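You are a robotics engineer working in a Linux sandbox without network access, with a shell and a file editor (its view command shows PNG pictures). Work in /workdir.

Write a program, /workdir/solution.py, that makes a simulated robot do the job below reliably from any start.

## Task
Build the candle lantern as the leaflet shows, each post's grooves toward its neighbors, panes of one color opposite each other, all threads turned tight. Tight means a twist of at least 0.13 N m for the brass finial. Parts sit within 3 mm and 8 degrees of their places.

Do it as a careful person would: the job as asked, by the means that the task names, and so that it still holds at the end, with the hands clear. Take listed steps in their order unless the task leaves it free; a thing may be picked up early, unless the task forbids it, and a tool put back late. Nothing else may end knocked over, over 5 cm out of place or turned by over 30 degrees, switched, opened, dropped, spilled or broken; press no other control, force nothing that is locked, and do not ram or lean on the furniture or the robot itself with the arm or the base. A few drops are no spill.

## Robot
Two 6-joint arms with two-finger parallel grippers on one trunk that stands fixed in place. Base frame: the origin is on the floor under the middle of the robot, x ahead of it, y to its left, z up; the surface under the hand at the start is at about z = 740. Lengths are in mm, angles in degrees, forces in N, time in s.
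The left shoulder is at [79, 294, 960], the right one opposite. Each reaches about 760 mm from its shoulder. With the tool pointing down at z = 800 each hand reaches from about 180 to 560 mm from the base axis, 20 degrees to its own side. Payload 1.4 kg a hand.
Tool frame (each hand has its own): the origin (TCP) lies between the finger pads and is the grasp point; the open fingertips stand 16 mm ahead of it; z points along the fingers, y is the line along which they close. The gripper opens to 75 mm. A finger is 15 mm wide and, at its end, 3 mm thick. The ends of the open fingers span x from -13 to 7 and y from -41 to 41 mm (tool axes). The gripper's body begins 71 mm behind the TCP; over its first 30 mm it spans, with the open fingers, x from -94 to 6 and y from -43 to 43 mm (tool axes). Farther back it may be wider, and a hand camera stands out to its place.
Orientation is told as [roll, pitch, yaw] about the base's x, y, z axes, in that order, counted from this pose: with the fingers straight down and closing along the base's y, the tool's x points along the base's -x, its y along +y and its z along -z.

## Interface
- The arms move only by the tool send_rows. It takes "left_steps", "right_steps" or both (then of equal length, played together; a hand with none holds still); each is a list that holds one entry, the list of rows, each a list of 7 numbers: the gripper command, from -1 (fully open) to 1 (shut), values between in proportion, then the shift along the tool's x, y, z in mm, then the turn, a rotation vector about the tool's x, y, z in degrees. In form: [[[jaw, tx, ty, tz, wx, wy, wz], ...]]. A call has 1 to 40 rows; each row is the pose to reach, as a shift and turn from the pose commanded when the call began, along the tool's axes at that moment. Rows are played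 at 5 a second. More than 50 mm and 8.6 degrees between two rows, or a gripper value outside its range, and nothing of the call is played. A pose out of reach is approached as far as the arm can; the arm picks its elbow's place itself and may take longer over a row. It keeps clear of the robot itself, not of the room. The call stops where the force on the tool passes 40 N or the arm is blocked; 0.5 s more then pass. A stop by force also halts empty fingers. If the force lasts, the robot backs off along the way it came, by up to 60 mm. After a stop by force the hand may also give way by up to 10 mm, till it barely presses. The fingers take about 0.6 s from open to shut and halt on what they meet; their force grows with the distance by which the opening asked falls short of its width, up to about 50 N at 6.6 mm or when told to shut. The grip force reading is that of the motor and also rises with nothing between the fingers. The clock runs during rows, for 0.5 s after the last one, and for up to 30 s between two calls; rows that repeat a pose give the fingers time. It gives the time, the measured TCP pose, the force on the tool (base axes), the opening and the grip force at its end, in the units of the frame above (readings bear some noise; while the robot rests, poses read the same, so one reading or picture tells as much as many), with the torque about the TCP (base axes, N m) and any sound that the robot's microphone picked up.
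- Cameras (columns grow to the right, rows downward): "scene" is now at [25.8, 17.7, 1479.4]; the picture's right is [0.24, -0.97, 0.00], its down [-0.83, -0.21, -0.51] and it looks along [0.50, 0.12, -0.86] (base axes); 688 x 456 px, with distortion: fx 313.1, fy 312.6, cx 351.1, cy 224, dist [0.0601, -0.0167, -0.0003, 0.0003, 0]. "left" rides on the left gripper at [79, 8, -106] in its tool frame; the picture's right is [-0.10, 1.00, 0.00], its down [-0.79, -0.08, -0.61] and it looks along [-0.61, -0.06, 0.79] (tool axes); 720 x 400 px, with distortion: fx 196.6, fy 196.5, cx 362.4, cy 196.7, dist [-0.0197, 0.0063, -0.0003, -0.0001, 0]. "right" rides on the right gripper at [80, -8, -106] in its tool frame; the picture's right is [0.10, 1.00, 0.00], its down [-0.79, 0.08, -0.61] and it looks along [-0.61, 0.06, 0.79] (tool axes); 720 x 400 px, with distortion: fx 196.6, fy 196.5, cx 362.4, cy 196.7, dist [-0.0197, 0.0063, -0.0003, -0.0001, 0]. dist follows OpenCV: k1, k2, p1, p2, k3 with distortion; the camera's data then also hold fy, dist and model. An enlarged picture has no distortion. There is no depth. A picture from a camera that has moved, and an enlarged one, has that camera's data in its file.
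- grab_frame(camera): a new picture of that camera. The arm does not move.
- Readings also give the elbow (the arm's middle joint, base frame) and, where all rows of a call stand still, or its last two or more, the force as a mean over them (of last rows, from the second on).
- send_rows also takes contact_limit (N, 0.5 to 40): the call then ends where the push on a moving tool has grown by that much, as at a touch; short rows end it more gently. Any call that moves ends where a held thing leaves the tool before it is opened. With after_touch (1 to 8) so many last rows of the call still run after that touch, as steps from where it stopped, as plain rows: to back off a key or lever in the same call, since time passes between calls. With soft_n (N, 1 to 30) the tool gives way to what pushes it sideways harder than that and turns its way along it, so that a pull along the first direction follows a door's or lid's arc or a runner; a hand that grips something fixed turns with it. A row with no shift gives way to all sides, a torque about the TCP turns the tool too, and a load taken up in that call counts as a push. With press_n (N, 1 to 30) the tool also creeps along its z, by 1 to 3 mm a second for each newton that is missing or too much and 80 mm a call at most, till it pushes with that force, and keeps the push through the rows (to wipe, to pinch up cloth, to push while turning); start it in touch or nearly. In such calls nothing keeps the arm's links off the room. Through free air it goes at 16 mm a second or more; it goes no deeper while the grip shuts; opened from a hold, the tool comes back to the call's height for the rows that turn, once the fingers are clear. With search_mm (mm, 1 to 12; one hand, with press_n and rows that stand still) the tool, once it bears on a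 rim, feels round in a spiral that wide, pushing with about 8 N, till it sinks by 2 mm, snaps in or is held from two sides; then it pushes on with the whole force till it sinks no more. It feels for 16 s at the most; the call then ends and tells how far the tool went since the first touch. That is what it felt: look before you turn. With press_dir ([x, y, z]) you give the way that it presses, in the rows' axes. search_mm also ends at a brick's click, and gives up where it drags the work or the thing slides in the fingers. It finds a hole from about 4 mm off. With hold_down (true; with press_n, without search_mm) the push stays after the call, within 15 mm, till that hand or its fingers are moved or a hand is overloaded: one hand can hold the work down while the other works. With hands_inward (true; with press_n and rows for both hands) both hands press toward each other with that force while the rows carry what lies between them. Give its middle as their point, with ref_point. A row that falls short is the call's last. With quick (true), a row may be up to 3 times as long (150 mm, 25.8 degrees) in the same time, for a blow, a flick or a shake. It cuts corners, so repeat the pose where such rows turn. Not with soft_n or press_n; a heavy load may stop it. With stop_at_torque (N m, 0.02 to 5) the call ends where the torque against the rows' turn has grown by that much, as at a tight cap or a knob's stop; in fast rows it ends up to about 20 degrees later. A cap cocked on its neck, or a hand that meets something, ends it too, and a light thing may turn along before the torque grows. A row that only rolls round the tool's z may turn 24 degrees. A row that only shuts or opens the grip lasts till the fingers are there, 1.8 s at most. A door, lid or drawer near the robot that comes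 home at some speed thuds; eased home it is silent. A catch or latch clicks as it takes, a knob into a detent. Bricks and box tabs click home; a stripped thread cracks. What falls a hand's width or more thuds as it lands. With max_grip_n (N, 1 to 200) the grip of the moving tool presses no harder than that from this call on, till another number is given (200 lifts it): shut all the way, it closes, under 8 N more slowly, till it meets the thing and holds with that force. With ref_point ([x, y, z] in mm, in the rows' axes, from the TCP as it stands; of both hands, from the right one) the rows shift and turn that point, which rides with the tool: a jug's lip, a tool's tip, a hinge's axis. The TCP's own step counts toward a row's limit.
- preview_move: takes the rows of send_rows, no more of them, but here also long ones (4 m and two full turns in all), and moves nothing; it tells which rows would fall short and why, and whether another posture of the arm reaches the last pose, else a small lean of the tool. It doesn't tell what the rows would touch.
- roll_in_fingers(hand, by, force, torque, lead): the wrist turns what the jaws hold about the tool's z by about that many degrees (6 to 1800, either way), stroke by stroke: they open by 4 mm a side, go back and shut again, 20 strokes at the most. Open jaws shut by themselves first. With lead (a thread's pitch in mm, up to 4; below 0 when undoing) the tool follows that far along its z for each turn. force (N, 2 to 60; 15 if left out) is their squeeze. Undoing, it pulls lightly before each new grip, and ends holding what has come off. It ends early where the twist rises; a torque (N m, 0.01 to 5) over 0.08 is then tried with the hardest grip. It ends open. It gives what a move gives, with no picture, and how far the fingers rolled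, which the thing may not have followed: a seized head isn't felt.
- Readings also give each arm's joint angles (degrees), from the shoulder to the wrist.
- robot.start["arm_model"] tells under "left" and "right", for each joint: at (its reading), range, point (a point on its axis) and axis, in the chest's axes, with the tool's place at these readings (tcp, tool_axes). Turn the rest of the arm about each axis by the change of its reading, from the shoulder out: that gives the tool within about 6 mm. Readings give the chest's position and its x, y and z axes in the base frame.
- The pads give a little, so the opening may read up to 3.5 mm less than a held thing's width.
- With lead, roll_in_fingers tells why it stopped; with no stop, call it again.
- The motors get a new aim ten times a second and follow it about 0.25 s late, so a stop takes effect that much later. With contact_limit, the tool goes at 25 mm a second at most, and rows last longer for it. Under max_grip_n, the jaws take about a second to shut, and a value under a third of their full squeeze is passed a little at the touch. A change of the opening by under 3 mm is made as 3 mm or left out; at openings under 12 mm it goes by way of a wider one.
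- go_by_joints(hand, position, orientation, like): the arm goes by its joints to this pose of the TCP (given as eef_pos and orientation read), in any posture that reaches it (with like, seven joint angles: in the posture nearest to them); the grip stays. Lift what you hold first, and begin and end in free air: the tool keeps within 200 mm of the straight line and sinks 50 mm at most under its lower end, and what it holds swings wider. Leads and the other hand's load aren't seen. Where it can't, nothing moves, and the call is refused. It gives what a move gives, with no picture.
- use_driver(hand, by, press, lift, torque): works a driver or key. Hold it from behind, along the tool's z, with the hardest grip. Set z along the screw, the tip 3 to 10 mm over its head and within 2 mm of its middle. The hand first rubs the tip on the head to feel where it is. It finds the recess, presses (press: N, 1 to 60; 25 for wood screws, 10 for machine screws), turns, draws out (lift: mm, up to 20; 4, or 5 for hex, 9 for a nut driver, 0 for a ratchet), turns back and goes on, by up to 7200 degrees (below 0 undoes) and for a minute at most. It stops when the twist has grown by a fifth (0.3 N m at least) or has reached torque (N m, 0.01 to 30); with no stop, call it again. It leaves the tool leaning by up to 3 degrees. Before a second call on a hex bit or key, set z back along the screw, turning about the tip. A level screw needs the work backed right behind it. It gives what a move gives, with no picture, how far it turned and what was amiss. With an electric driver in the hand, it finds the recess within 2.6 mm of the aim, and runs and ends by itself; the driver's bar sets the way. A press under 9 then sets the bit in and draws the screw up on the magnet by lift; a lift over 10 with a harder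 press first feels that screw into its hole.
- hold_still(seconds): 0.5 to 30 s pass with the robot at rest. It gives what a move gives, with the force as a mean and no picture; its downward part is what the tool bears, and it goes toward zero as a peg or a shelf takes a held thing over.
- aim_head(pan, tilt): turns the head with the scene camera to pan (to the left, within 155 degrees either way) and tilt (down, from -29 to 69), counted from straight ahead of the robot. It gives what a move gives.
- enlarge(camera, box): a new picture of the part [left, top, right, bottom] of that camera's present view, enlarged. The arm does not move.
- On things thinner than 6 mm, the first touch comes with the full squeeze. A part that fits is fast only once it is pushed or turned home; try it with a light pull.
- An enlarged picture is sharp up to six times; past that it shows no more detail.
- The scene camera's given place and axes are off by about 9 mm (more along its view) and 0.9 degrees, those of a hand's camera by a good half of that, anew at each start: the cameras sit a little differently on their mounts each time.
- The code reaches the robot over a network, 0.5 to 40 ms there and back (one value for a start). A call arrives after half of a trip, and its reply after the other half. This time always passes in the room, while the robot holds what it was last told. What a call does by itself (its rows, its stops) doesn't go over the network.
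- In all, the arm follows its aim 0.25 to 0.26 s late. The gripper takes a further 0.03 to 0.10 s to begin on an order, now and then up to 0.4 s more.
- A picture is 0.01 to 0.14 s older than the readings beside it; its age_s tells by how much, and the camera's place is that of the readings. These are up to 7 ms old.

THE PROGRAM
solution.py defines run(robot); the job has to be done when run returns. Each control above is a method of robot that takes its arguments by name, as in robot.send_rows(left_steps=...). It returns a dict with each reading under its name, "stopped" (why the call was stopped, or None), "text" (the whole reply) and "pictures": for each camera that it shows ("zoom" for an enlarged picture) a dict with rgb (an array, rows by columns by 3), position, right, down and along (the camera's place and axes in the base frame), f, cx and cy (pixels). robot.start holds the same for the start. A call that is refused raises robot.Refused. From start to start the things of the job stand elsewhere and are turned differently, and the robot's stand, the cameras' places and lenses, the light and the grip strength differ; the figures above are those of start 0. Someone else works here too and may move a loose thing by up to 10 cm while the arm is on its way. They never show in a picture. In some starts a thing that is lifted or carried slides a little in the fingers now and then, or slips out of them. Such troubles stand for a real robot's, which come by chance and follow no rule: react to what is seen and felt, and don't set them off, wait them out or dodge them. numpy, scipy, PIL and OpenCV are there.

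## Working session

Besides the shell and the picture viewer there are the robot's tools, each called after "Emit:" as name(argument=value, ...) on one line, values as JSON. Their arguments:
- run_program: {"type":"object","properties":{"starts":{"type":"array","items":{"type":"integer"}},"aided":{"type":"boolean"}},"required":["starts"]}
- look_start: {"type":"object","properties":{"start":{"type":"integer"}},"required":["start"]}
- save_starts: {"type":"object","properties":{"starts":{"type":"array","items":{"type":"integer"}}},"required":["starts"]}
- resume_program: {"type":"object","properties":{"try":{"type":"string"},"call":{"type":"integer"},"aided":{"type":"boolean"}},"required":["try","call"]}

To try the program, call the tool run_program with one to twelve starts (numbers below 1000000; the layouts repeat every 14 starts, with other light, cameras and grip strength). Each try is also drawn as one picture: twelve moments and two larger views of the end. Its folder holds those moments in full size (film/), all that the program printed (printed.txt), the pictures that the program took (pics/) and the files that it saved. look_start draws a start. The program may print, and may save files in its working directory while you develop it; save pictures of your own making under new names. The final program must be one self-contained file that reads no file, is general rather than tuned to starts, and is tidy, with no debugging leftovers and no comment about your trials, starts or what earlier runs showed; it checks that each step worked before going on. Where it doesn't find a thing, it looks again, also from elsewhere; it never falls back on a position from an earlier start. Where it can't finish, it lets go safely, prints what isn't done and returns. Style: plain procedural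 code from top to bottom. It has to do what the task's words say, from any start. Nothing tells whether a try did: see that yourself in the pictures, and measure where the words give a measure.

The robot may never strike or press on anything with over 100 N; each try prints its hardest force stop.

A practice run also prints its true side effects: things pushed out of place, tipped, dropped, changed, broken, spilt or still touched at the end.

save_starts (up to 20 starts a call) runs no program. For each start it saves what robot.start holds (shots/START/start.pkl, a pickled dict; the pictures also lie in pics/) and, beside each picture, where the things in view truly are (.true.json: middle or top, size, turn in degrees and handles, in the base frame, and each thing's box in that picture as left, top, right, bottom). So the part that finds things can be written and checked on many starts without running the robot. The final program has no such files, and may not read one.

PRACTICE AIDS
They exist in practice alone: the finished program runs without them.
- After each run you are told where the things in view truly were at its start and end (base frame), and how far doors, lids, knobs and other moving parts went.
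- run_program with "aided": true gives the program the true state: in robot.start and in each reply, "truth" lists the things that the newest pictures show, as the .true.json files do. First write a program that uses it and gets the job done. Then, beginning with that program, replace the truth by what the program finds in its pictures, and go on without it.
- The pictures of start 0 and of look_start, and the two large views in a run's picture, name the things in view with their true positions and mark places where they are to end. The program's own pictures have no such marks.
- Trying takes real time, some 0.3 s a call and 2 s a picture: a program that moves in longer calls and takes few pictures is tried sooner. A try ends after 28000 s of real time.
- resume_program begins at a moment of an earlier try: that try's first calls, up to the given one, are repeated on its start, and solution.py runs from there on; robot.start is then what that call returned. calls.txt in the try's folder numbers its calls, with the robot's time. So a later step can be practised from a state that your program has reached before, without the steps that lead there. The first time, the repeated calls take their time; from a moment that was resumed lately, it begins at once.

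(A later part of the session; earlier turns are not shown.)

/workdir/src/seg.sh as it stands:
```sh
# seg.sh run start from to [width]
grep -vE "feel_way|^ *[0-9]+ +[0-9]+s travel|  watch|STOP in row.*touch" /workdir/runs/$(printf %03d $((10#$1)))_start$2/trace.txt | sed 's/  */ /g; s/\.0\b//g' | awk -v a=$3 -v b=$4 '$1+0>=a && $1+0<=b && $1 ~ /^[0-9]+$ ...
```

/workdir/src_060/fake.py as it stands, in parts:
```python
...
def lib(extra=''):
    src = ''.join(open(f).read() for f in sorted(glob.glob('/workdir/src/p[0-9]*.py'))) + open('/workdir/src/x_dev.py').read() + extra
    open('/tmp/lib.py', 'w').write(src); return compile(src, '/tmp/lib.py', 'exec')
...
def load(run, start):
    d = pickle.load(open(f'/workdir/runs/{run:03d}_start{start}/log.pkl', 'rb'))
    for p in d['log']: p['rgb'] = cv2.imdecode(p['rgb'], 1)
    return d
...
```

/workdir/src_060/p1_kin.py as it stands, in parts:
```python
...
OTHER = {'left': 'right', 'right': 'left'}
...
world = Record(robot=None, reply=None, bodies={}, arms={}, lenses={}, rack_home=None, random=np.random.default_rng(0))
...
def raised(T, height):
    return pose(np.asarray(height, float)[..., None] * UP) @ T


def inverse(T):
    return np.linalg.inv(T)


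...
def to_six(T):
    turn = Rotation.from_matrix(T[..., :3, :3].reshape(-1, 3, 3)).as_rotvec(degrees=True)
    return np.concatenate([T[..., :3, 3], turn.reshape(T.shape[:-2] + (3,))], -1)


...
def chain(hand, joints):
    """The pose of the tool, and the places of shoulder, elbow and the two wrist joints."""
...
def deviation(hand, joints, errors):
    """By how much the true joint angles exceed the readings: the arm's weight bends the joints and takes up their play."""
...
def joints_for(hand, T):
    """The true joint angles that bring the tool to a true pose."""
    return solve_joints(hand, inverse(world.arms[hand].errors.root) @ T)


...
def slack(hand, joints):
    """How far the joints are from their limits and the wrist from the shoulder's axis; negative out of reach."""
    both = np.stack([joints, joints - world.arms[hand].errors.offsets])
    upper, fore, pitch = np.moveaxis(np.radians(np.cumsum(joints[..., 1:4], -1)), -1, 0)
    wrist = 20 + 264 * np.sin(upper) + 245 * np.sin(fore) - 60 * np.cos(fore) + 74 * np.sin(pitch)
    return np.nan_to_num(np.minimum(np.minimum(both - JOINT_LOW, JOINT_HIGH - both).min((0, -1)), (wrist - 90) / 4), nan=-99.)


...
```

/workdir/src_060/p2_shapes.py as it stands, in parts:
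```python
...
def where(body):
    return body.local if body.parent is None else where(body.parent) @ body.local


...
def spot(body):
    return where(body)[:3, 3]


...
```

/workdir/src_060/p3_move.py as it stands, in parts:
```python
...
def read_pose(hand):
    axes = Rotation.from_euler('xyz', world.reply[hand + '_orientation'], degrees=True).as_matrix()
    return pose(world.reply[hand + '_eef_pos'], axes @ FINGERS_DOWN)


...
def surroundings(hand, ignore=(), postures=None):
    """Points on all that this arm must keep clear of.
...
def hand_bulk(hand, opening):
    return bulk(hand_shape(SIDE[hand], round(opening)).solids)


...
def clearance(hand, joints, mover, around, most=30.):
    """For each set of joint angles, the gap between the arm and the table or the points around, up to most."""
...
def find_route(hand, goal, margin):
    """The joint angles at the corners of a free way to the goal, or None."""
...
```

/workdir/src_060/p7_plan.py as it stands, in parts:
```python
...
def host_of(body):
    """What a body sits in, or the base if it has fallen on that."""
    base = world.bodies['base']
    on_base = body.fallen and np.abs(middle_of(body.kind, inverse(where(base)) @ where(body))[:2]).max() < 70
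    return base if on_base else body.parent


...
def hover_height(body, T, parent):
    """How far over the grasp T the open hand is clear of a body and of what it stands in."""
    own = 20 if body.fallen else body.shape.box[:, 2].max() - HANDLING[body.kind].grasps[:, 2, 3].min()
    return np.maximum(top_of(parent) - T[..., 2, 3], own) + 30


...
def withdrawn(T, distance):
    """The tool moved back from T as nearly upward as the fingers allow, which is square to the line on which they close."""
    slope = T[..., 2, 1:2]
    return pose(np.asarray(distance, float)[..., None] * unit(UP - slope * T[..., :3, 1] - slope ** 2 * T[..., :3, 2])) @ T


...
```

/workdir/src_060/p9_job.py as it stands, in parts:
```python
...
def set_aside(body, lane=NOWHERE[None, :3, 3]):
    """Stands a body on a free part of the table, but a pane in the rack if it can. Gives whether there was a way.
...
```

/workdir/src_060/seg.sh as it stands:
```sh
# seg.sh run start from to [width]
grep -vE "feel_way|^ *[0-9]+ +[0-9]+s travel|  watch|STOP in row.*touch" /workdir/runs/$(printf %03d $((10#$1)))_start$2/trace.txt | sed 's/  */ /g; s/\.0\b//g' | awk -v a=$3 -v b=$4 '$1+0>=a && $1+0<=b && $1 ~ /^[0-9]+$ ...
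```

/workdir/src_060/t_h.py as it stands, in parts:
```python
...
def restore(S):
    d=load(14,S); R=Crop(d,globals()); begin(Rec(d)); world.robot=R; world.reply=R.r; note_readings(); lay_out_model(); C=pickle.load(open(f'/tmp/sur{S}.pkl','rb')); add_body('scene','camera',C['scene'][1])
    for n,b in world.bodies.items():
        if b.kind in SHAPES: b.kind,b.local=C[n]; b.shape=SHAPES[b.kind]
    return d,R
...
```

```bash
cd /workdir/src; cat > /tmp/t1.py <<'E'
from fake import *
exec(lib())
d=pickle.load(open('/workdir/runs/061_start145/log.pkl','rb'))
print([k for k in d['states'] if 570<k<600])
for c in (590,592):
    restore(d['states'][c])
    for h,a in world.arms.items():
        print(c,h,'aim-read',to_six(inverse(a.aim)@read_pose(h)),'readings',a.readings,world.reply[h+'_joint angles'], 'joints', a.joints, 'slack', slack(h,a.joints))
        j=a.joints; P=chain(h,j-deviation(h,j,a.errors))[0]; print('   roundtrip',to_six(inverse(read_pose(h))@P))
E
OMP_NUM_THREADS=1 python3 - < /tmp/t1.py; sed -n 575,594p ../runs/061_start145/calls.txt | cut -c1-150; sed -n 95,233p p1_kin.py
```

```text
[574, 590, 592]
590 left aim-read [ 0.6  4.6  0.1 -0.1 -0.   3.9] readings [ 82.6 -38.  151.6  59.8 159.1  85.3] [82.4, -38.1, 0.0, 151.7, 59.5, 159.0, 84.9] joints [ 83.3 -38.4 152.   53.  158.4  85. ] slack 7.964889865373685
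   roundtrip [ 0.  0.  0. -0. -0.  0.]
590 right aim-read [0. 0. 0. 0. 0. 0.] readings [ 51.2   7.1  88.9  60.5  64.3 -39.3] [51.2, 7.1, 0.0, 88.8, 60.5, 64.3, -39.3] joints [ 50.5   7.8  89.7  58.7  64.2 -37.1] slack 27.293881815171858
   roundtrip [ 0.  0.  0. -0.  0.  0.]
592 left aim-read [ 0.8  5.   0.4 -0.2  0.1  4.2] readings [ 82.4 -38.1 151.7  59.6 158.9  84.7] [82.4, -38.1, 0.0, 151.7, 59.5, 159.0, 84.6] joints [ 83.1 -38.5 152.   52.8 158.2  84.3] slack 7.979804364201286
   roundtrip [ 0.  0.  0. -0.  0.  0.]
592 right aim-read [-0.2  1.5 -1.6 -0.2 -0.2 -0.1] readings [-83.7 -18.1 105.5  63.3  91.3  -2.6] [-83.8, -18.1, 0.0, 105.5, 63.2, 91.2, -2.7] joints [-84.4 -17.6 106.3  61.5  91.1  -0.4] slack 24.492899419077588
   roundtrip [ 0.  0.  0.  0.  0. -0.]
575 908.1 s send_rows
576 917.0 s send_rows
577 917.7 s send_rows
578 922.5 s send_rows
579 923.5 s hold_still
580 924.5 s hold_still
581 924.5 s enlarge
582 924.5 s enlarge
583 924.5 s enlarge
584 926.0 s send_rows
585 926.7 s send_rows
586 927.7 s hold_still
587 927.7 s enlarge
588 927.8 s enlarge
589 927.8 s enlarge
590 929.9 s send_rows
591 931.0 s send_rows
592 936.6 s send_rows
    return np.concatenate([T[..., :3, 3], turn.reshape(T.shape[:-2] + (3,))], -1)


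def length(vector):
    return np.linalg.norm(vector, axis=-1)


def unit(vector):
    return vector / np.maximum(length(vector), 1e-9)[..., None]


def piecewise(function, items, size):
    """A function of many items, worked out in parts to spare memory."""
    return np.concatenate([function(items[i:i + size]) for i in range(0, max(len(items), 1), size)])


def wrap(angle, period=360.):
    return (angle + period / 2) % period - period / 2


def yaw_of(T):
    return np.degrees(np.arctan2(T[..., 1, 0] - T[..., 0, 1], T[..., 0, 0] + T[..., 1, 1]))


def lean_of(T):
    return np.degrees(np.arccos(np.clip(T[..., 2, 2], -1, 1)))


def bearing(vector):
    return np.degrees(np.arctan2(vector[..., 1], vector[..., 0]))


def between(A, B, step, turn=7.):
    """Poses along the straight way from A to B, without A."""
    six = to_six(inverse(A) @ B)
    count = int(np.ceil(max(length(six[:3]) / step, length(six[3:]) / turn, 1e-6)))
    return A @ from_six(np.arange(1, count + 1)[:, None] / count * six)


# ---------------------------------------------------------------- arms

def shoulder(hand):
    return np.array([60., 300. * SIDE[hand], 960.])


def arm_plane(azimuth):
    """The normal of the arm's plane, and a function for the direction in it at an angle from the vertical."""
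    ahead = about(UP, azimuth)
    return ahead[..., 1], lambda a: np.sin(np.radians(a))[..., None] * ahead[..., 0] + np.cos(np.radians(a))[..., None] * UP


def chain(hand, joints):
    """The pose of the tool, and the places of shoulder, elbow and the two wrist joints."""
    side = SIDE[hand]
    q = np.moveaxis(np.asarray(joints, float), -1, 0)
    normal, way = arm_plane(-side * q[0])
    root = shoulder(hand) + 20 * way(90.)
    elbow = root + 264 * way(q[1])
    bend = elbow + 245 * way(q[1] + q[2]) + 60 * way(q[1] + q[2] - 90)
    pitch = q[1] + q[2] + q[3]
    wrist = bend + 74 * way(pitch)
    axes = about(side * way(pitch - 90), q[4] - 90) @ np.stack([-way(pitch - 90), normal, way(pitch)], -1)
    axes = axes @ about(UP, -side * q[5])
    return pose(wrist + axes @ [44, 0, 166.6], axes), np.stack([root, elbow, bend, wrist], -2)


def solve_joints(hand, T):
    """The joint angles for a pose of the tool; not a number where it is out of reach."""
    side = SIDE[hand]
    x, z = T[..., :3, 0], T[..., :3, 2]
    wrist = T[..., :3, 3] - 44 * x - 166.6 * z - shoulder(hand)
    azimuth = bearing(wrist)
    normal, way = arm_plane(azimuth)
    pitch = wrap(np.degrees(np.arctan2((z * way(90.)).sum(-1), z[..., 2])) - 108) + 108
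    bend = wrist - 20 * way(90.) - 74 * way(pitch)
    forearm = np.hypot(245, 60)
    cosine = (length(bend) ** 2 - 264 ** 2 - forearm ** 2) / (2 * 264 * forearm)
    fold = np.arccos(np.where(np.abs(cosine) <= 1, cosine, np.nan))
    q1 = np.degrees(np.arctan2((bend * way(90.)).sum(-1), bend[..., 2])
                    - np.arctan2(forearm * np.sin(fold), 264 + forearm * cosine))
    q2 = np.degrees(fold + np.arctan2(60, 245))
    q4 = 90 + side * np.degrees(np.arcsin(np.clip((z * normal).sum(-1), -1, 1)))
    back = -way(pitch - 90)
    q5 = -side * np.degrees(np.arctan2((np.cross(back, x) * z).sum(-1), (back * x).sum(-1)))
    return np.stack([-side * azimuth, q1, q2, pitch - q1 - q2, q4, q5], -1)


def arm_errors(hand, errors):
    """What sets an arm's true pose apart from its readings: joint offsets, its root's pose, droop and camera mount."""
    root = pose(shoulder(hand)) @ from_six(errors[6:12]) @ pose(-shoulder(hand))
    return Record(values=errors, offsets=errors[:6], root=root, mount=from_six(errors[12:18]), stretch=errors[18:24], play=errors[24:])


def deviation(hand, joints, errors):
    """By how much the true joint angles exceed the readings: the arm's weight bends the joints and takes up their play."""
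    T, points = chain(hand, joints)
    _, way = arm_plane(-SIDE[hand] * joints[..., 0])
    weight = T[..., :3, :] @ (-30, 0, -110, 1)
    root, elbow, bend, far = np.moveaxis((np.concatenate([points[..., :3, :], weight[..., None, :]], -2) * way(90.)[..., None, :]).sum(-1), -1, 0)
    sideways = SIDE[hand] * (np.cross(UP, weight - points[..., 3, :]) * way(joints[..., 1:4].sum(-1) - 90)).sum(-1)
    moments = np.stack([0 * far, far + .8 * bend + elbow - 2.8 * root, far + .8 * bend - 1.8 * elbow, far - bend, sideways, 0 * far], -1) / 100
    return errors.offsets + errors.stretch * moments + errors.play * np.tanh(5 * moments)


def true_joints(hand, readings, errors):
    joints = readings + errors.offsets
    for _ in range(3):
        joints = readings + deviation(hand, joints, errors)
    return joints


def joints_for(hand, T):
    """The true joint angles that bring the tool to a true pose."""
    return solve_joints(hand, inverse(world.arms[hand].errors.root) @ T)


def tool_at(hand, joints):
    return world.arms[hand].errors.root @ chain(hand, joints)[0]


def slack(hand, joints):
    """How far the joints are from their limits and the wrist from the shoulder's axis; negative out of reach."""
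    both = np.stack([joints, joints - world.arms[hand].errors.offsets])
    upper, fore, pitch = np.moveaxis(np.radians(np.cumsum(joints[..., 1:4], -1)), -1, 0)
    wrist = 20 + 264 * np.sin(upper) + 245 * np.sin(fore) - 60 * np.cos(fore) + 74 * np.sin(pitch)
    return np.nan_to_num(np.minimum(np.minimum(both - JOINT_LOW, JOINT_HIGH - both).min((0, -1)), (wrist - 90) / 4), nan=-99.)


def along_links(points):
    share = np.linspace(0, 1, 6, endpoint=False)[:, None]
    links = [points[..., i:i + 1, :] * (1 - share) + points[..., i + 1:i + 2, :] * share for i in (0, 1)]
    return np.concatenate(links + [points[..., 2:, :]], -2)


def arm_balls(hand, joints):
    """The middles of balls of radius BALL that cover the arm from the shoulder to the wrist."""
    return along_links(apply(world.arms[hand].errors.root, chain(hand, joints)[1]))
```

```bash
cd /workdir/src; cat > /tmp/t2.py <<'E'
from fake import *
exec(lib())
import sys
for run,start,call in ((61,144,252),(61,150,None)):
    d=pickle.load(open(f'/workdir/runs/{run:03d}_start{start}/log.pkl','rb'))
    if call is None:
        L=[l for l in open(f'/workdir/runs/{run:03d}_start{start}/trace.txt') if 'no free way' in l or ' carry ' in l and 'TROUBLE' not in l]
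        i=[k for k,l in enumerate(L) if 'no free way' in l][0]; print(''.join(x[:150].rstrip()+'\n' for x in L[i-2:i+8])); continue
    restore(d['states'][call])
    cup=world.bodies['cup']; print(spot(cup), cup.fallen, cup.parent, spot(world.bodies['base']))
    plans=[]
    def carry(body, goal, plan): plans.append(plan)
    set_aside(cup); plan=plans[0]; hand=plan.hand
    cup.local=cup.local@plan.twin; pick=plan.grasp@plan.skew
    hover=hover_height(cup, where(cup)@pick, host_of(cup)); print(hand,hover)
    T=withdrawn(where(cup)@pick,hover); goal=joints_for(hand,T); print(T[:3,3],goal, slack(hand,goal))
    for op in (75,plan.opening):
        mover=hand_bulk(hand,op); around=surroundings(hand)
        print(clearance(hand,goal[None],mover,around), clearance(hand,joints_for(hand,raised(T,np.arange(0,120,10.))),mover,around), slack(hand,joints_for(hand,raised(T,np.arange(0,120,10.)))))
    print(world.arms[hand].joints, world.arms[OTHER[hand]].joints)
    for m in (22,12): print(find_route(hand,goal,m))
E
OMP_NUM_THREADS=1 python3 - < /tmp/t2.py
```

```text
[393.1  10.9 740. ] False None [298.1  -6.8 740. ]
right 27.002153807860992
[395.1   3.3 789.3] [ 32.   48.   84.8  33.4  51.9 -67.7] 49.312626899495946
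[-2.7] [-2.7 -3.4 -3.4 -3.4 -3.4 -3.1 -3.4  0.5  6.9 13.3 19.4 24.4] [49.3 49.3 47.7 46.  44.2 42.4 40.6 38.8 36.9 34.9 32.9 30.9]
[2.1] [ 2.1  1.4  0.9  2.1  0.8  1.5  2.1  2.1  6.9 13.3 19.8 25.2] [49.3 49.3 47.7 46.  44.2 42.4 40.6 38.8 36.9 34.9 32.9 30.9]
[-76.6 -16.9 105.6  62.1  94.2   7. ] [-79.  -14.1 102.7  61.6  93.3   4.9]
None
None
 729  925s carry pane 3 left tilt 40 cost 1.1 to [ 0. 50. 20.  0.  0.  0.] real 1088
 775  992s carry pane 3 left tilt 60 cost 3.1 to [  0.  50.  20.   0.   0. 180.] real 1156
 776  993s   travel TROUBLE no free way for the left arm
 776  993s   take TROUBLE no free way for the left arm
 776  993s   carry TROUBLE no free way for the left arm
 800 1031s carry pane 3 left tilt 60 cost 3.1 to [ 0. 50. 20.  0.  0.  0.] real 1198
 801 1032s   travel TROUBLE no free way for the left arm
 801 1032s   take TROUBLE no free way for the left arm
 801 1032s   carry TROUBLE no free way for the left arm
 825 1071s carry pane 3 left tilt 60 cost 3.1 to [ 0. 50. 20.  0.  0.  0.] real 1243
```

```bash
cd /workdir; for s in 143 146 149 151 152; do echo "== $s"; grep -E "DROP|heard" runs/061_start$s/trace.txt | sed 's/  */ /g; s/stopped in row.*left the tool; the commanded pose is now the measured one/LEFT/' | cut -c1-110; done; ls runs/061_start146; cat src/e_drop.py
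```

```text
== 143
 202 279s DROP candle [349.2 35.5 918.1]
 203 280s STOP None ['heard: thud'] [-0.9 -0.4 -0.5]
 242 355s DROP candle [482.5 105.2 810. ]
 786 1026s DROP pane 3 [599.4 407.7 788.2]
 940 1240s DROP finial 0 [380.2 53.4 931.1]
== 146
 140 195s DROP cup [424.9 91.6 896.9]
 141 196s STOP None ['heard: thud'] [ 0.8 -0.3 1.1]
 274 406s DROP candle [301.4 103.5 885.8]
 275 407s STOP None ['heard: thud', 'hardest press of base, trunk or arm so far: 47 N', 'stops so far: 1'] [-0
 364 536s DROP post 2 [296.5 -83.6 916.9]
 365 537s STOP None ['heard: thud', 'hardest press of base, trunk or arm so far: 47 N', 'stops so far: 1'] [-0
 481 714s DROP post 3 [ 442.3 -116.7 807.2]
 550 829s DROP post 1 [534. -57.2 790.9]
 853 1205s DROP pane 0 [345.8 419.7 786.6]
 974 1341s DROP pane 2 [422.3 472.6 786.3]
1076 1478s STOP LEFT ['heard: thud', 'hardest press of base, trunk or arm so far: 47 N', 'stops so far: 1'] [-
1077 1479s STOP None ['heard: thud', 'hardest press of base, trunk or arm so far: 47 N', 'stops so far: 1'] [-
== 149
 295 426s DROP candle [642.5 282.7 778.9]
 398 566s DROP post 0 [418.5 17.4 919.4]
 399 568s STOP None ['heard: thud'] [-1.3 0.4 0.6]
 568 855s DROP post 3 [657.1 -65.7 787. ]
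 671 992s DROP post 2 [ 482. -106.1 816.6]
 737 1116s STOP LEFT ['heard: thud'] [ 1.7 -1.3 -0.5]
 925 1411s DROP post 1 [655.6 30.3 766.4]
1004 1502s DROP pane 0 [403.2 246.5 818. ]
1087 1640s STOP None ['heard: thud'] [ 0.3 -0.5 0.2]
1685 2373s DROP finial 3 [ 559.6 -179.1 776. ]
== 151
 119 176s DROP finial 1 [ 363.4 -350.4 778. ]
 233 347s DROP candle [320.1 8. 908.8]
 234 349s STOP None ['heard: thud'] [ 0.5 -0.2 0.1]
 324 483s DROP post 2 [ 407.9 -145.3 857.1]
 325 484s STOP None ['heard: thud'] [-0.8 0.5 0.2]
 402 620s STOP None ['heard: thud'] [-1.2 1.4 -1.3]
 584 912s DROP post 2 [449.9 -16.8 827.7]
 586 914s STOP None ['heard: thud'] [ 0.4 -0.2 -0.1]
1075 1545s DROP finial 3 [ 425.5 -166.1 814.2]
== 152
 346 430s DROP post 0 [526.3 -25.1 768.4]
 421 514s DROP post 2 [ 500.7 -123.4 778.3]
 462 579s DROP post 2 [ 500.7 -124. 783.8]
 741 935s DROP pane 3 [476. 387.8 787. ]
 919 1168s DROP finial 0 [ 451.4 -293.1 776.4]
 958 1238s DROP finial 1 [ 354.6 -274.3 796.5]
1079 1407s DROP finial 3 [388.7 6.5 931.5]
calls.txt
film
film.png
log.pkl
pics
printed.txt
solution.py
trace.txt
# practice: let go of loads at random moments, timed like the real slips
DROP = Record(at=None, rng=None, limit=3900, count=0, most=7, misses=0, chance={'base': .2, 'cup': .3, 'candle': .3, 'post': .3, 'pink pane': .35, 'teal pane': .35, 'frame': .3, 'finial': .35})
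_play = play
def play(hand, joints, give=10., **options):
    load = load_of(hand)
    if load and DROP.at is not None and not np.isnan(joints).any():
        n = int((DROP.at - world.reply['clock']) / .2)
        if n < len(joints):
            if n > 0 and _play(hand, joints[:n], give, **options): DROP.at = None; return 'stopped'
            DROP.at = None; say('DROP', load.name, spot(load)); set_jaws(hand, HANDLING[load.kind].width + 9, 2); set_jaws(hand, 0, 1); rest(); return 'the held thing left the tool'
    return _play(hand, joints, give, **options)
_take = take
def take(body, plan):
    DROP.at = None; r = _take(body, plan)
    if DROP.count < DROP.most and DROP.rng.uniform() < DROP.chance.get(body.kind, 0) * (1 if body.last is None else .3) and not world.arms[plan.hand].goal.direct:
        DROP.count += 1; DROP.at = world.reply['clock'] + DROP.rng.uniform(1.2, 8.5)
    return r
_persist = persist
def persist(step, *a):
    try: _persist(step, *a)
    except Trouble as t: say('GAVE UP', t); raise
_regroup = regroup
def regroup(s):
    if time.time() - DEV.t0 > DROP.limit: raise KeyError('time')
    _regroup(s)
_need = need
def need(b):
    DROP.misses += not found(b)
    if DROP.misses > 3: raise KeyError('lost')
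    return _need(b)
_carry = carry
def carry(*a):
    if time.time() - DEV.t0 > DROP.limit: raise KeyError('time')
    DROP.misses = 0; _carry(*a)
_begin = begin
def begin(robot):
    _begin(robot); seed = int(abs(sum(robot.start['left_eef_pos']) + 3 * sum(robot.start['right_eef_pos'])) * 10); DROP.rng = np.random.default_rng(seed)
    STEPS.pop()
```

```bash
cd /workdir; sh src/seg.sh 061 146 140 364 190 | grep -v "likeliest\|find_lost" | cut -c1-190 | head -70
```

```text
 140 195s DROP cup [424.9 91.6 896.9]
 141 196s STOP None ['heard: thud'] [ 0.8 -0.3 1.1]
 143 202s travel TROUBLE the cup slipped out of the fingers
 143 202s carry TROUBLE the cup slipped out of the fingers
 143 202s regroup None 
 168 230s recognise cup True [414.8 95. 765. ] lean 90 fallen None score 1.69 TRUE []
 170 245s carry cup left tilt 35 cost 2.5 to [ 492. 172. 740. -0. -0. -104.7] real 282
 175 252s look l n2 cup 0.90/369 drift 1.5/0.1 off 1.2 at [423.3 92.8 765.1 -23.1 -87.1 0.2]
 180 260s take width 49.5
 183 269s STOP None ['the left forearm leant on something, up to 25 N'] [-0.3 -0.1 2.7]
 183 269s ASTRAY [ -4. 30.8 -14.2 -7.3 -3.8 -5.7] [ 33.5 67. 62. 61.1 123.8 -65.8] [ 33.4 64.7 61.9 53.5 123.4 -65.6] ["left joints allow a turn about the tool's z of: [50, -190]", 'the left
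 184 270s STOP None ['the left forearm leant on something, up to 24 N']
 184 270s ASTRAY [ -4.1 31. -14.2 -7.4 -3.9 -5.7] [ 33.5 67. 62. 61.1 123.8 -65.8] [ 33.4 64.7 62.1 53.2 123.3 -65.7] ['the left forearm leant on something, up to 24 N']
 185 272s STOP None ['the left forearm leant on something, up to 39 N', 'hardest press of base, trunk or arm so far: 39 N'] [1.7 0.1 5.6]
 185 272s ASTRAY [-4. 24.5 -9.6 -5.8 -2.5 -4.4] [ 33.5 67. 62. 61.1 123.8 -65.8] [ 33.5 65.7 61.4 55.3 123.9 -65.6] ["left joints allow a turn about the tool's z of: [50, -190]", 'the left f
 186 273s STOP None ['the left forearm leant on something, up to 39 N', 'hardest press of base, trunk or arm so far: 39 N']
 186 273s ASTRAY [-4.1 24.5 -9.5 -5.8 -2.5 -4.4] [ 33.5 67. 62. 61.1 123.8 -65.8] [ 33.5 65.8 61.4 55.2 123.9 -65.6] ['the left forearm leant on something, up to 39 N', 'hardest press of bas
 187 275s STOP stopped in row 6 (left hand): the arm was blocked (forearm on something outside); the commanded pose is now the measured one ['the left forearm leant on something, up to 47 N'
 189 282s STOP None ['the left forearm leant on something, up to 12 N', 'hardest press of base, trunk or arm so far: 47 N', 'stops so far: 1'] [-1.4 1.4 2. ]
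 190 283s STOP None ['the left forearm leant on something, up to 11 N', 'hardest press of base, trunk or arm so far: 47 N', 'stops so far: 1'] [ 1.6 -1.2 0.2]
 190 283s ASTRAY [-6.3 -5.1 9.9 3.6 1.7 2.8] [ 34.1 54.3 69.6 52. 123.4 -64.9] [ 34.2 59.3 63.2 58.2 123.4 -65. ] ["left joints allow a turn about the tool's z of: [50, -190]", 'the left for
 191 284s STOP None ['hardest press of base, trunk or arm so far: 47 N', 'stops so far: 1']
 191 284s ASTRAY [-6.5 -5.1 10.2 3.6 1.7 2.8] [ 34.1 54.3 69.6 52. 123.4 -64.9] [ 34.2 59.4 63.1 58.2 123.4 -65. ] ['hardest press of base, trunk or arm so far: 47 N', 'stops so far: 1']
 191 284s carry TROUBLE the left arm was stopped: it fell short
 191 284s regroup None 
 192 288s STOP None ['hardest press of base, trunk or arm so far: 47 N', 'stops so far: 1'] [-1. 1. 0.8]
 193 294s STOP None ['hardest press of base, trunk or arm so far: 47 N', 'stops so far: 1'] [0. 0.7 0.7]
 194 294s STOP None ['hardest press of base, trunk or arm so far: 47 N', 'stops so far: 1']
 210 307s STOP None ['hardest press of base, trunk or arm so far: 47 N', 'stops so far: 1'] [-1. 0. -0.4]
 211 308s STOP None ['hardest press of base, trunk or arm so far: 47 N', 'stops so far: 1']
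 212 315s STOP None ['hardest press of base, trunk or arm so far: 47 N', 'stops so far: 1'] [-0.4 0.1 0.8]
 213 316s STOP None ['hardest press of base, trunk or arm so far: 47 N', 'stops so far: 1']
 216 316s recognise cup True [540.2 142.8 749. ] lean 0 None score 2.21 TRUE []
 217 324s STOP None ['hardest press of base, trunk or arm so far: 47 N', 'stops so far: 1'] [0.5 0.6 0.3]
 218 330s STOP None ['hardest press of base, trunk or arm so far: 47 N', 'stops so far: 1'] [-0.9 -1.3 1.5]
 218 330s carry cup left tilt 25 cost 2.3 to [ 0. 0. 16. 0. 0. -15.] real 376
 219 332s STOP None ['hardest press of base, trunk or arm so far: 47 N', 'stops so far: 1'] [-0.4 -0.3 -0.1]
 220 338s STOP None ['hardest press of base, trunk or arm so far: 47 N', 'stops so far: 1'] [0.1 0.6 0.5]
 221 339s STOP None ['hardest press of base, trunk or arm so far: 47 N', 'stops so far: 1']
 223 339s look l n2 cup 0.80/397 drift 1.3/0.1 off 1.5 at [ 539.8 142.8 740. 0. -0. -152.6]
 224 340s STOP None ['hardest press of base, trunk or arm so far: 47 N', 'stops so far: 1'] [0.8 0.4 0.8]
 225 341s STOP None ['hardest press of base, trunk or arm so far: 47 N', 'stops so far: 1'] [ 0.3 -0.7 1.3]
 226 342s STOP None ['hardest press of base, trunk or arm so far: 47 N', 'stops so far: 1'] [0.1 0.3 0.3]
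 227 344s STOP None ['hardest press of base, trunk or arm so far: 47 N', 'stops so far: 1'] [-1.5 0.9 1.7]
 228 345s STOP None ['hardest press of base, trunk or arm so far: 47 N', 'stops so far: 1']
 228 345s take width 48.8
 229 347s STOP None ['hardest press of base, trunk or arm so far: 47 N', 'stops so far: 1'] [-0.2 0.1 -1.5]
 230 351s STOP None ['hardest press of base, trunk or arm so far: 47 N', 'stops so far: 1'] [-1.1 0.4 -1.2]
 231 357s STOP None ['hardest press of base, trunk or arm so far: 47 N', 'stops so far: 1'] [-0.4 0.6 0.3]
 232 358s STOP None ['hardest press of base, trunk or arm so far: 47 N', 'stops so far: 1']
 233 359s STOP None ['hardest press of base, trunk or arm so far: 47 N', 'stops so far: 1']
 236 359s look l n3 cup 0.77/128 base 0.92/1251 drift 0.7/0.3 off 0.9 slide [ -0.2 1.1 -0.1 0.1 -155.1 0.1] miss [ -0.9 -3. 157.4 -0.3 0.7 0. ]
 237 360s STOP None ['hardest press of base, trunk or arm so far: 47 N', 'stops so far: 1'] [0.1 0.4 0.2]
 238 366s STOP None ['hardest press of base, trunk or arm so far: 47 N', 'stops so far: 1'] [ 0.7 -0.1 -0.8]
 239 367s STOP None ['hardest press of base, trunk or arm so far: 47 N', 'stops so far: 1']
 242 367s look l n3 cup 0.82/135 base 0.90/990 drift 1.1/0.2 off 0.7 slide [ 0.1 0.1 0. -0.2 -155.3 -0.4] miss [ 2.5 -1.3 16.7 -0.2 -0.2 0. ]
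 243 368s STOP None ['hardest press of base, trunk or arm so far: 47 N', 'stops so far: 1'] [-0.6 0.7 0.5]
 244 369s STOP None ['hardest press of base, trunk or arm so far: 47 N', 'stops so far: 1'] [-0.2 0. 0.7]
 245 370s STOP None ['hardest press of base, trunk or arm so far: 47 N', 'stops so far: 1']
 248 370s look l n3 cup 0.85/134 base 0.90/976 drift 0.7/0.2 off 0.4 slide [ -0. 0.1 -0.1 0.1 -155.6 -0.3] miss [ 0.7 -0.1 8.5 0.1 -0.2 0. ]
 249 372s STOP None ['hardest press of base, trunk or arm so far: 47 N', 'stops so far: 1'] [ 0.3 -0.4 -0.9]
 250 373s STOP None ['hardest press of base, trunk or arm so far: 47 N', 'stops so far: 1'] [-1.4 0.3 1.9]
 251 374s STOP None ['hardest press of base, trunk or arm so far: 47 N', 'stops so far: 1']
 254 374s look l n3 cup 0.81/96 base 0.91/951 drift 1.1/0.2 off 0.5 slide [ 0.2 -0. -0.1 -0. -155.4 -0.3] miss [ 0.7 -0.6 0.3 -0.1 -0. -0. ]
 256 377s STOP None ['hardest press of base, trunk or arm so far: 47 N', 'stops so far: 1'] [-1.3 -0.5 0.1]
 257 380s STOP None ['hardest press of base, trunk or arm so far: 47 N', 'stops so far: 1'] [ 0.8 -0.1 -0.4]
 258 381s STOP None ['hardest press of base, trunk or arm so far: 47 N', 'stops so far: 1']
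 261 381s look l n3 base 0.92/1235 cup 0.90/198 drift 1/0.3 off 0.5 at [ 0.3 -0.7 16.3 0.3 0.7 -15. ]
 261 381s persist fit_parts 
 261 381s carry candle left tilt 30 cost 0.5 to [ 0. 0. 19. 0. 0. -30.] real 430
```

```bash
cd /workdir; grep -v "STOP None \['hardest" runs/061_start146/trace.txt | awk '$1+0>=1040' | grep -v "likeliest\|find_lost\|feel_way\|watch\|touch \['hard" | sed "s/  */ /g; s/\.0\b//g; s/'hardest press of base, trunk or arm so far: 47 N', 'stops so far: 1'//" | cut -c1-170 | head -60
```

```text
1044 1432s look l n3 pane 2 0.80/401 base 0.85/284 drift 0.6/0.1 off 0.2 slide [ 0. 0. -0.1 0. -150.2 0.1] miss [ 0.1 0.3 124.5 0.1 -0.1 -0.1]
1050 1436s look l n3 pane 2 0.79/370 base 0.84/285 drift 0.7/0.1 off 0.3 slide [ -0. 0. 0. 0.2 -150.3 -0. ] miss [ 0.4 -0. 110.4 0. -0.1 -0.2]
1058 1448s look l n3 base 0.88/358 pane 2 0.88/138 drift 0.5/0 off 0.9 at [ -1.4 -49.1 21.5 0.2 0.1 0.1]
1058 1448s carry pane 3 left tilt 35 cost 2.1 to [ 0. 50. 20. 0. 0. 180.] real 1636
1064 1458s look l n2 rack 0.89/1317 pane 3 0.68/260 drift 0.7/0.2 off 1.2 at [-0.1 67.5 8. -3. 0.1 0.1]
1069 1465s take width 4.3
1076 1478s STOP stopped in row 31 (left hand): the held thing left the tool; the commanded pose is now the measured one ['heard: thud', ] [-0.2 0.5 -0.7]
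1076 1478s travel TROUBLE the pane 3 slipped out of the fingers
1076 1478s carry TROUBLE the pane 3 slipped out of the fingers
1076 1478s regroup None 
1077 1479s STOP None ['heard: thud', ] [-0.6 0.3 -0.6]
1100 1506s recognise pane 3 True [ 424.9 -218.2 742.5] lean 90 fallen None score 2.27 TRUE []
1102 1521s carry frame right tilt 40 cost 7.5 to [ 444. 226. 740. -0. -0. -148.4] real 1700
1107 1529s look r n2 frame 0.90/895 drift 1.1/0.1 off 2 at [ 346.5 -316.2 740. -0. 0. -118.3]
1112 1534s take width 30.8
1122 1556s look r n2 frame 0.96/817 drift 1.2/0 off 1.1 at [ 448.5 228.5 740. -0. -0. -148.9]
1122 1556s carry finial 0 right tilt 15 cost 3.6 to [ 300. -314. 740. -0. -0. -90.] real 1730
1127 1566s look r n2 finial 0 0.67/201 drift 1.4/0.1 off 1 at [ 384.6 -123.3 740. 0. 0. -150. ]
1132 1573s take width 20.7
1141 1587s look r n2 finial 0 0.66/178 drift 1.8/0.1 off 0.5 at [ 300. -315. 740. 0. -0. -89.8]
1141 1587s carry finial 2 right tilt 15 cost 3.5 to [ 408. -356. 740. -0. -0. -180.] real 1759
1146 1592s look r n2 finial 2 0.64/180 drift 0.3/0 off 0.5 at [ 463.2 -170.4 740. -0. 0. -150. ]
1151 1599s take width 21.1
1160 1611s look r n2 finial 2 0.63/185 drift 1.1/0 off 1.4 at [ 410. -359.5 740. 0. 0. -180. ]
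1160 1611s push pane 3 right cost 0.5 [ 424.9 -218.2 742.5 69.6 90. ] -> [ 380.1 -202. 742.5] turn -23 
1165 1618s look r n2 pane 3 0.81/570 drift 0.9/0.2 off 0.1 at [ 369.5 -197.5 742.5 -58.4 84. -84. ]
1169 1624s touch_down 0.7
1175 1632s look r n2 pane 3 0.86/527 drift 2/0.2 off 0.9 at [ 351.9 -168.5 742.5 -50.7 92.4 -92.4]
1175 1632s push [ 402.1 -200.5 742.5 57.5 90. ] []
1175 1632s push pane 3 right cost 0.5 [ 402.1 -200.5 742.5 57.5 90. ] -> [ 373.9 -222.7 742.5] turn -14 
1180 1638s look r n2 pane 3 0.91/461 drift 1.4/0.2 off 0.8 at [ 351.7 -168.3 742.5 -50.7 92.4 -92.4]
1184 1643s touch_down 2
1190 1650s look r n2 pane 3 0.74/418 drift 1.5/0.2 off 0.1 at [ 332.8 -176.9 742.5 -41.1 101.4 -101.4]
1190 1650s push [ 374.2 -219.7 742.5 44.1 90. ] []
1190 1650s push pane 3 right cost 0.5 [ 374.2 -219.7 742.5 44.1 90. ] -> [ 325.5 -153.2 742.5] turn -40 
1195 1655s look r n2 pane 3 0.68/576 drift 1.9/0.3 off 0.8 at [ 332.7 -177. 742.5 -41.1 101.4 -101.4]
1199 1661s touch_down 0.5
1205 1671s look r n2 pane 3 0.69/409 drift 2.7/0.3 off 1.2 at [ 329.3 -152.9 742.5 -34.2 107. -107. ]
1205 1671s push [ 363.8 -201.4 742.5 35.5 90. ] []
1205 1671s push pane 3 right cost 0.5 [ 363.8 -201.4 742.5 35.5 90. ] -> [ 331.2 -151.7 742.5] turn -28 
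1210 1675s look r n2 pane 3 0.68/566 drift 1/0.4 off 0.9 at [ 329.4 -153.8 742.5 -34.8 106.5 -106.5]
1214 1681s touch_down 1
1220 1690s look r n2 pane 3 0.58/435 drift 2.2/0.3 off 1.6 at [ 321. -106.3 742.5 -26. 112.8 -112.8]
1220 1690s push [ 347.1 -159.8 742.5 26. 90. ] []
1220 1690s push pane 3 right cost 0.5 [ 347.1 -159.8 742.5 26. 90. ] -> [ 324.5 -168. 742.5] turn -12 
1225 1695s look r n2 pane 3 0.63/415 drift 1.5/0.2 off 0.5 at [ 320.5 -105.5 742.5 -26.1 112.8 -112.8]
1229 1701s touch_down 2.1
1235 1707s look r n2 pane 3 0.57/373 drift 1.7/0.2 off 0.8 at [ 300. -111.7 742.5 -19.9 116.8 -116.8]
1235 1707s push [ 319.6 -167.8 742.5 19.3 90. ] []
1235 1707s push pane 3 right cost 0.9 [ 319.6 -167.8 742.5 19.3 90. ] -> [ 353.2 -155.2 742.5] turn -21 
1240 1712s look r n2 pane 3 0.59/320 drift 1.1/0.2 off 0.9 at [ 307.5 -131.5 742.5 -20.3 116.5 -116.5]
1244 1718s touch_down 0.5
1250 1725s look r n2 pane 3 0.84/373 drift 2.8/0.2 off 1 at [ 365.6 -120.9 742.5 -1.3 -126.7 126.7]
1250 1725s push [ 364.4 -180.4 742.5 -1.1 90. ] []
1250 1725s push pane 3 right cost 0.5 [ 364.4 -180.4 742.5 -1.1 90. ] -> [ 357.1 -145.1 742.5] turn 2 
1255 1729s look r n2 pane 3 0.51/440 drift 1/0.2 off 2.1 at [ 365.5 -119.8 742.5 -1.2 -126.7 126.7]
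1259 1735s touch_down 0.9
1265 1741s look r n2 pane 3 0.55/448 drift 1.7/0.2 off 0.4 at [ 360. -85. 742.5 -0.1 -127.2 127.2]
1265 1741s push [ 360. -144.5 742.5 -0.1 90. ] []
1265 1741s tip_up right cost 0.3 [0.5 0.1 0. ] 
```

View /workdir/runs/061_start146/film.png

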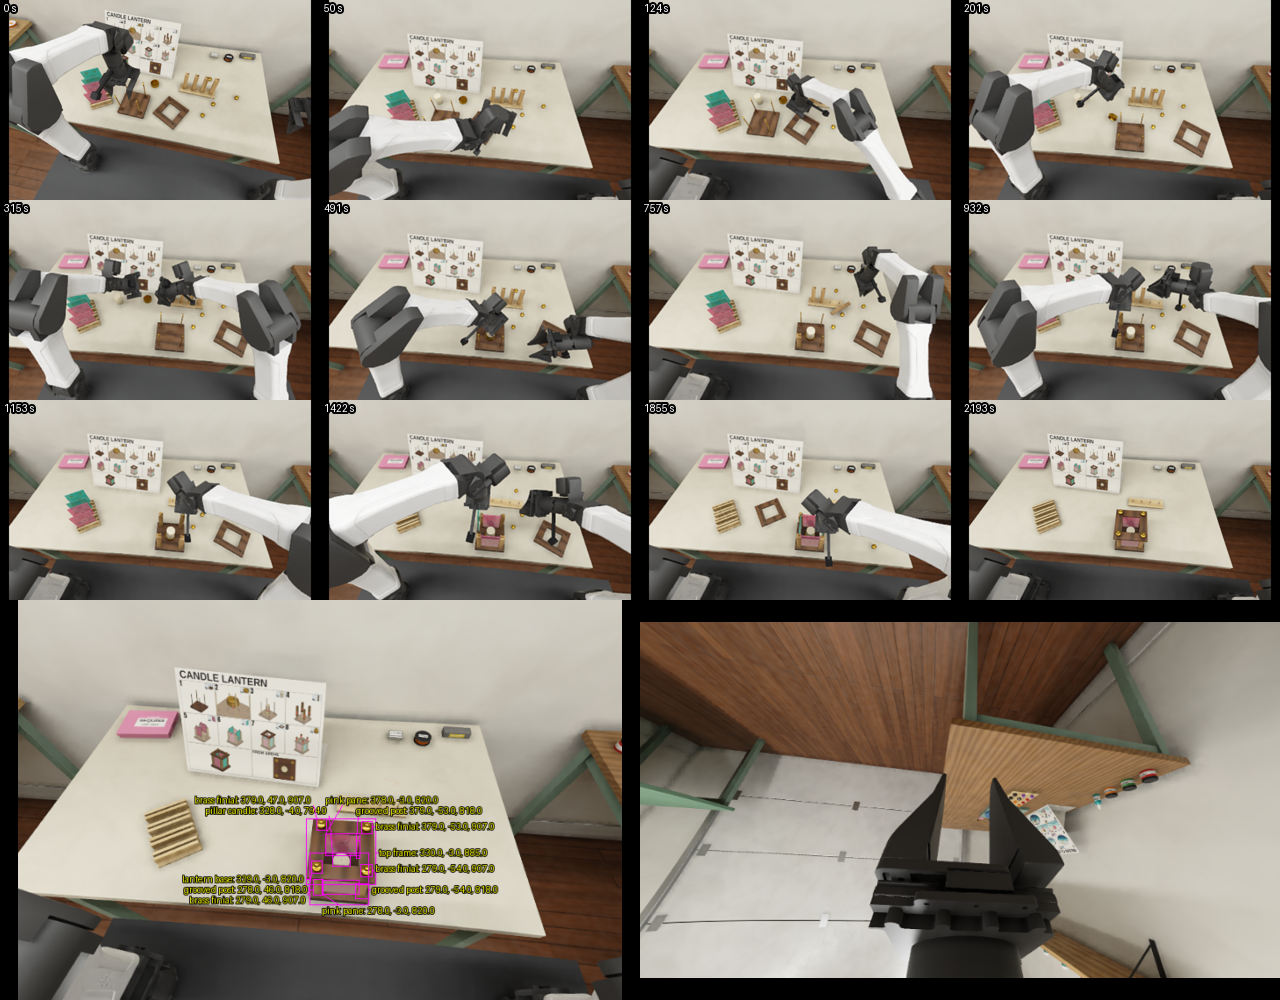

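```bash
cd /workdir; printf 'def run(robot):\n    robot.hold_still(seconds=.5)\n' > solution.py; grep -E "persist" runs/061_start146/trace.txt | cut -c1-60
```

```text
  20    8s persist calibrate_arms 
  88  113s persist stand_base 
 128  178s persist fit_parts 
 261  381s persist fit_parts 
 346  507s persist fit_posts 
 838 1185s persist fit_panes 
 958 1321s persist fit_panes 
1395 1904s persist return_rack 
1395 1904s persist fit_parts 
1434 1950s persist fit_parts 
```

Emit:
resume_program(try="061_start146", call=261)

```text
start 146: the program ran to its end; ended at 383 s after 1 calls; force stops 0; side effects: none; picture: runs/062_start146/film.png
truly, at the start (base frame, mm): lantern base middle [385.0, 245.0, 820.0], turned -3.0 degrees; grooved post middle [545.0, -7.0, 814.0], turned -93.0 degrees; grooved post middle [542.0, -57.0, 814.0], turned -93.0 degrees; grooved post middle [540.0, -107.0, 814.0], turned -93.0 degrees; grooved post middle [537.0, -157.0, 814.0], turned -93.0 degrees; candle cup middle [540.0, 168.0, 749.0], turned 8.0 degrees; pillar candle middle [520.0, 303.0, 774.0], turned 137.0 degrees; pink pane middle [356.0, 421.0, 808.0], turned -58.0 degrees; teal pane middle [432.0, 469.0, 808.0], turned -58.0 degrees; pink pane middle [398.0, 448.0, 808.0], turned -58.0 degrees; teal pane middle [474.0, 496.0, 808.0], turned -58.0 degrees; top frame middle [380.0, 42.0, 745.0], turned -119.0 degrees; brass finial middle [471.0, -175.0, 752.0], turned -176.0 degrees; brass finial middle [393.0, -123.0, 752.0], turned -155.0 degrees; brass finial middle [640.0, -149.0, 752.0], turned -151.0 degrees; brass finial middle [537.0, -299.0, 752.0], turned 43.0 degrees
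truly, at the end (base frame, mm): lantern base middle [329.0, -4.0, 820.0], turned -90.0 degrees; grooved post middle [546.0, -8.0, 814.0], turned -97.0 degrees; grooved post middle [543.0, -57.0, 814.0], turned -93.0 degrees; grooved post middle [540.0, -107.0, 814.0], turned -93.0 degrees; grooved post middle [537.0, -157.0, 814.0], turned -93.0 degrees; candle cup middle [328.0, -3.0, 765.0], turned -141.0 degrees; pillar candle middle [520.0, 303.0, 774.0], turned 137.0 degrees; pink pane middle [356.0, 421.0, 808.0], turned -58.0 degrees; teal pane middle [432.0, 469.0, 808.0], turned -58.0 degrees; pink pane middle [398.0, 448.0, 808.0], turned -58.0 degrees; teal pane middle [474.0, 496.0, 808.0], turned -58.0 degrees; top frame middle [355.0, -315.0, 745.0], turned -119.0 degrees; brass finial middle [471.0, -175.0, 752.0], turned -176.0 degrees; brass finial middle [393.0, -123.0, 752.0], turned -155.0 degrees; brass finial middle [640.0, -149.0, 752.0], turned -151.0 degrees; brass finial middle [537.0, -299.0, 752.0], turned 43.0 degrees
```

Emit:
resume_program(try="061_start146", call=1069)

```text
start 146: the program ran to its end; ended at 1460 s after 1 calls; force stops 0; side effects: none; picture: runs/063_start146/film.png
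truly, at the start (base frame, mm): lantern base middle [385.0, 245.0, 820.0], turned -3.0 degrees; grooved post middle [545.0, -7.0, 814.0], turned -93.0 degrees; grooved post middle [542.0, -57.0, 814.0], turned -93.0 degrees; grooved post middle [540.0, -107.0, 814.0], turned -93.0 degrees; grooved post middle [537.0, -157.0, 814.0], turned -93.0 degrees; candle cup middle [540.0, 168.0, 749.0], turned 8.0 degrees; pillar candle middle [520.0, 303.0, 774.0], turned 137.0 degrees; pink pane middle [356.0, 421.0, 808.0], turned -58.0 degrees; teal pane middle [432.0, 469.0, 808.0], turned -58.0 degrees; pink pane middle [398.0, 448.0, 808.0], turned -58.0 degrees; teal pane middle [474.0, 496.0, 808.0], turned -58.0 degrees; top frame middle [380.0, 42.0, 745.0], turned -119.0 degrees; brass finial middle [471.0, -175.0, 752.0], turned -176.0 degrees; brass finial middle [393.0, -123.0, 752.0], turned -155.0 degrees; brass finial middle [640.0, -149.0, 752.0], turned -151.0 degrees; brass finial middle [537.0, -299.0, 752.0], turned 43.0 degrees
truly, at the end (base frame, mm): lantern base middle [318.0, -13.0, 820.0], turned -98.0 degrees; grooved post middle [543.0, -7.0, 814.0], turned -112.0 degrees; grooved post middle [466.0, -13.0, 757.0], turned 98.0 degrees; grooved post middle [369.0, -154.0, 750.0], turned 178.0 degrees; grooved post middle [451.0, -117.0, 802.0], turned -64.0 degrees; candle cup middle [318.0, -12.0, 765.0], turned -149.0 degrees; pillar candle middle [311.0, 2.0, 793.0], turned 49.0 degrees; pink pane middle [356.0, 421.0, 808.0], turned -58.0 degrees; teal pane middle [432.0, 469.0, 808.0], turned -58.0 degrees; pink pane middle [398.0, 448.0, 808.0], turned -58.0 degrees; teal pane middle [474.0, 496.0, 808.0], turned -58.0 degrees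; top frame middle [355.0, -315.0, 745.0], turned -119.0 degrees; brass finial middle [471.0, -175.0, 752.0], turned -176.0 degrees; brass finial middle [395.0, -123.0, 752.0], turned -157.0 degrees; brass finial middle [640.0, -149.0, 752.0], turned -151.0 degrees; brass finial middle [537.0, -299.0, 752.0], turned 43.0 degrees
```

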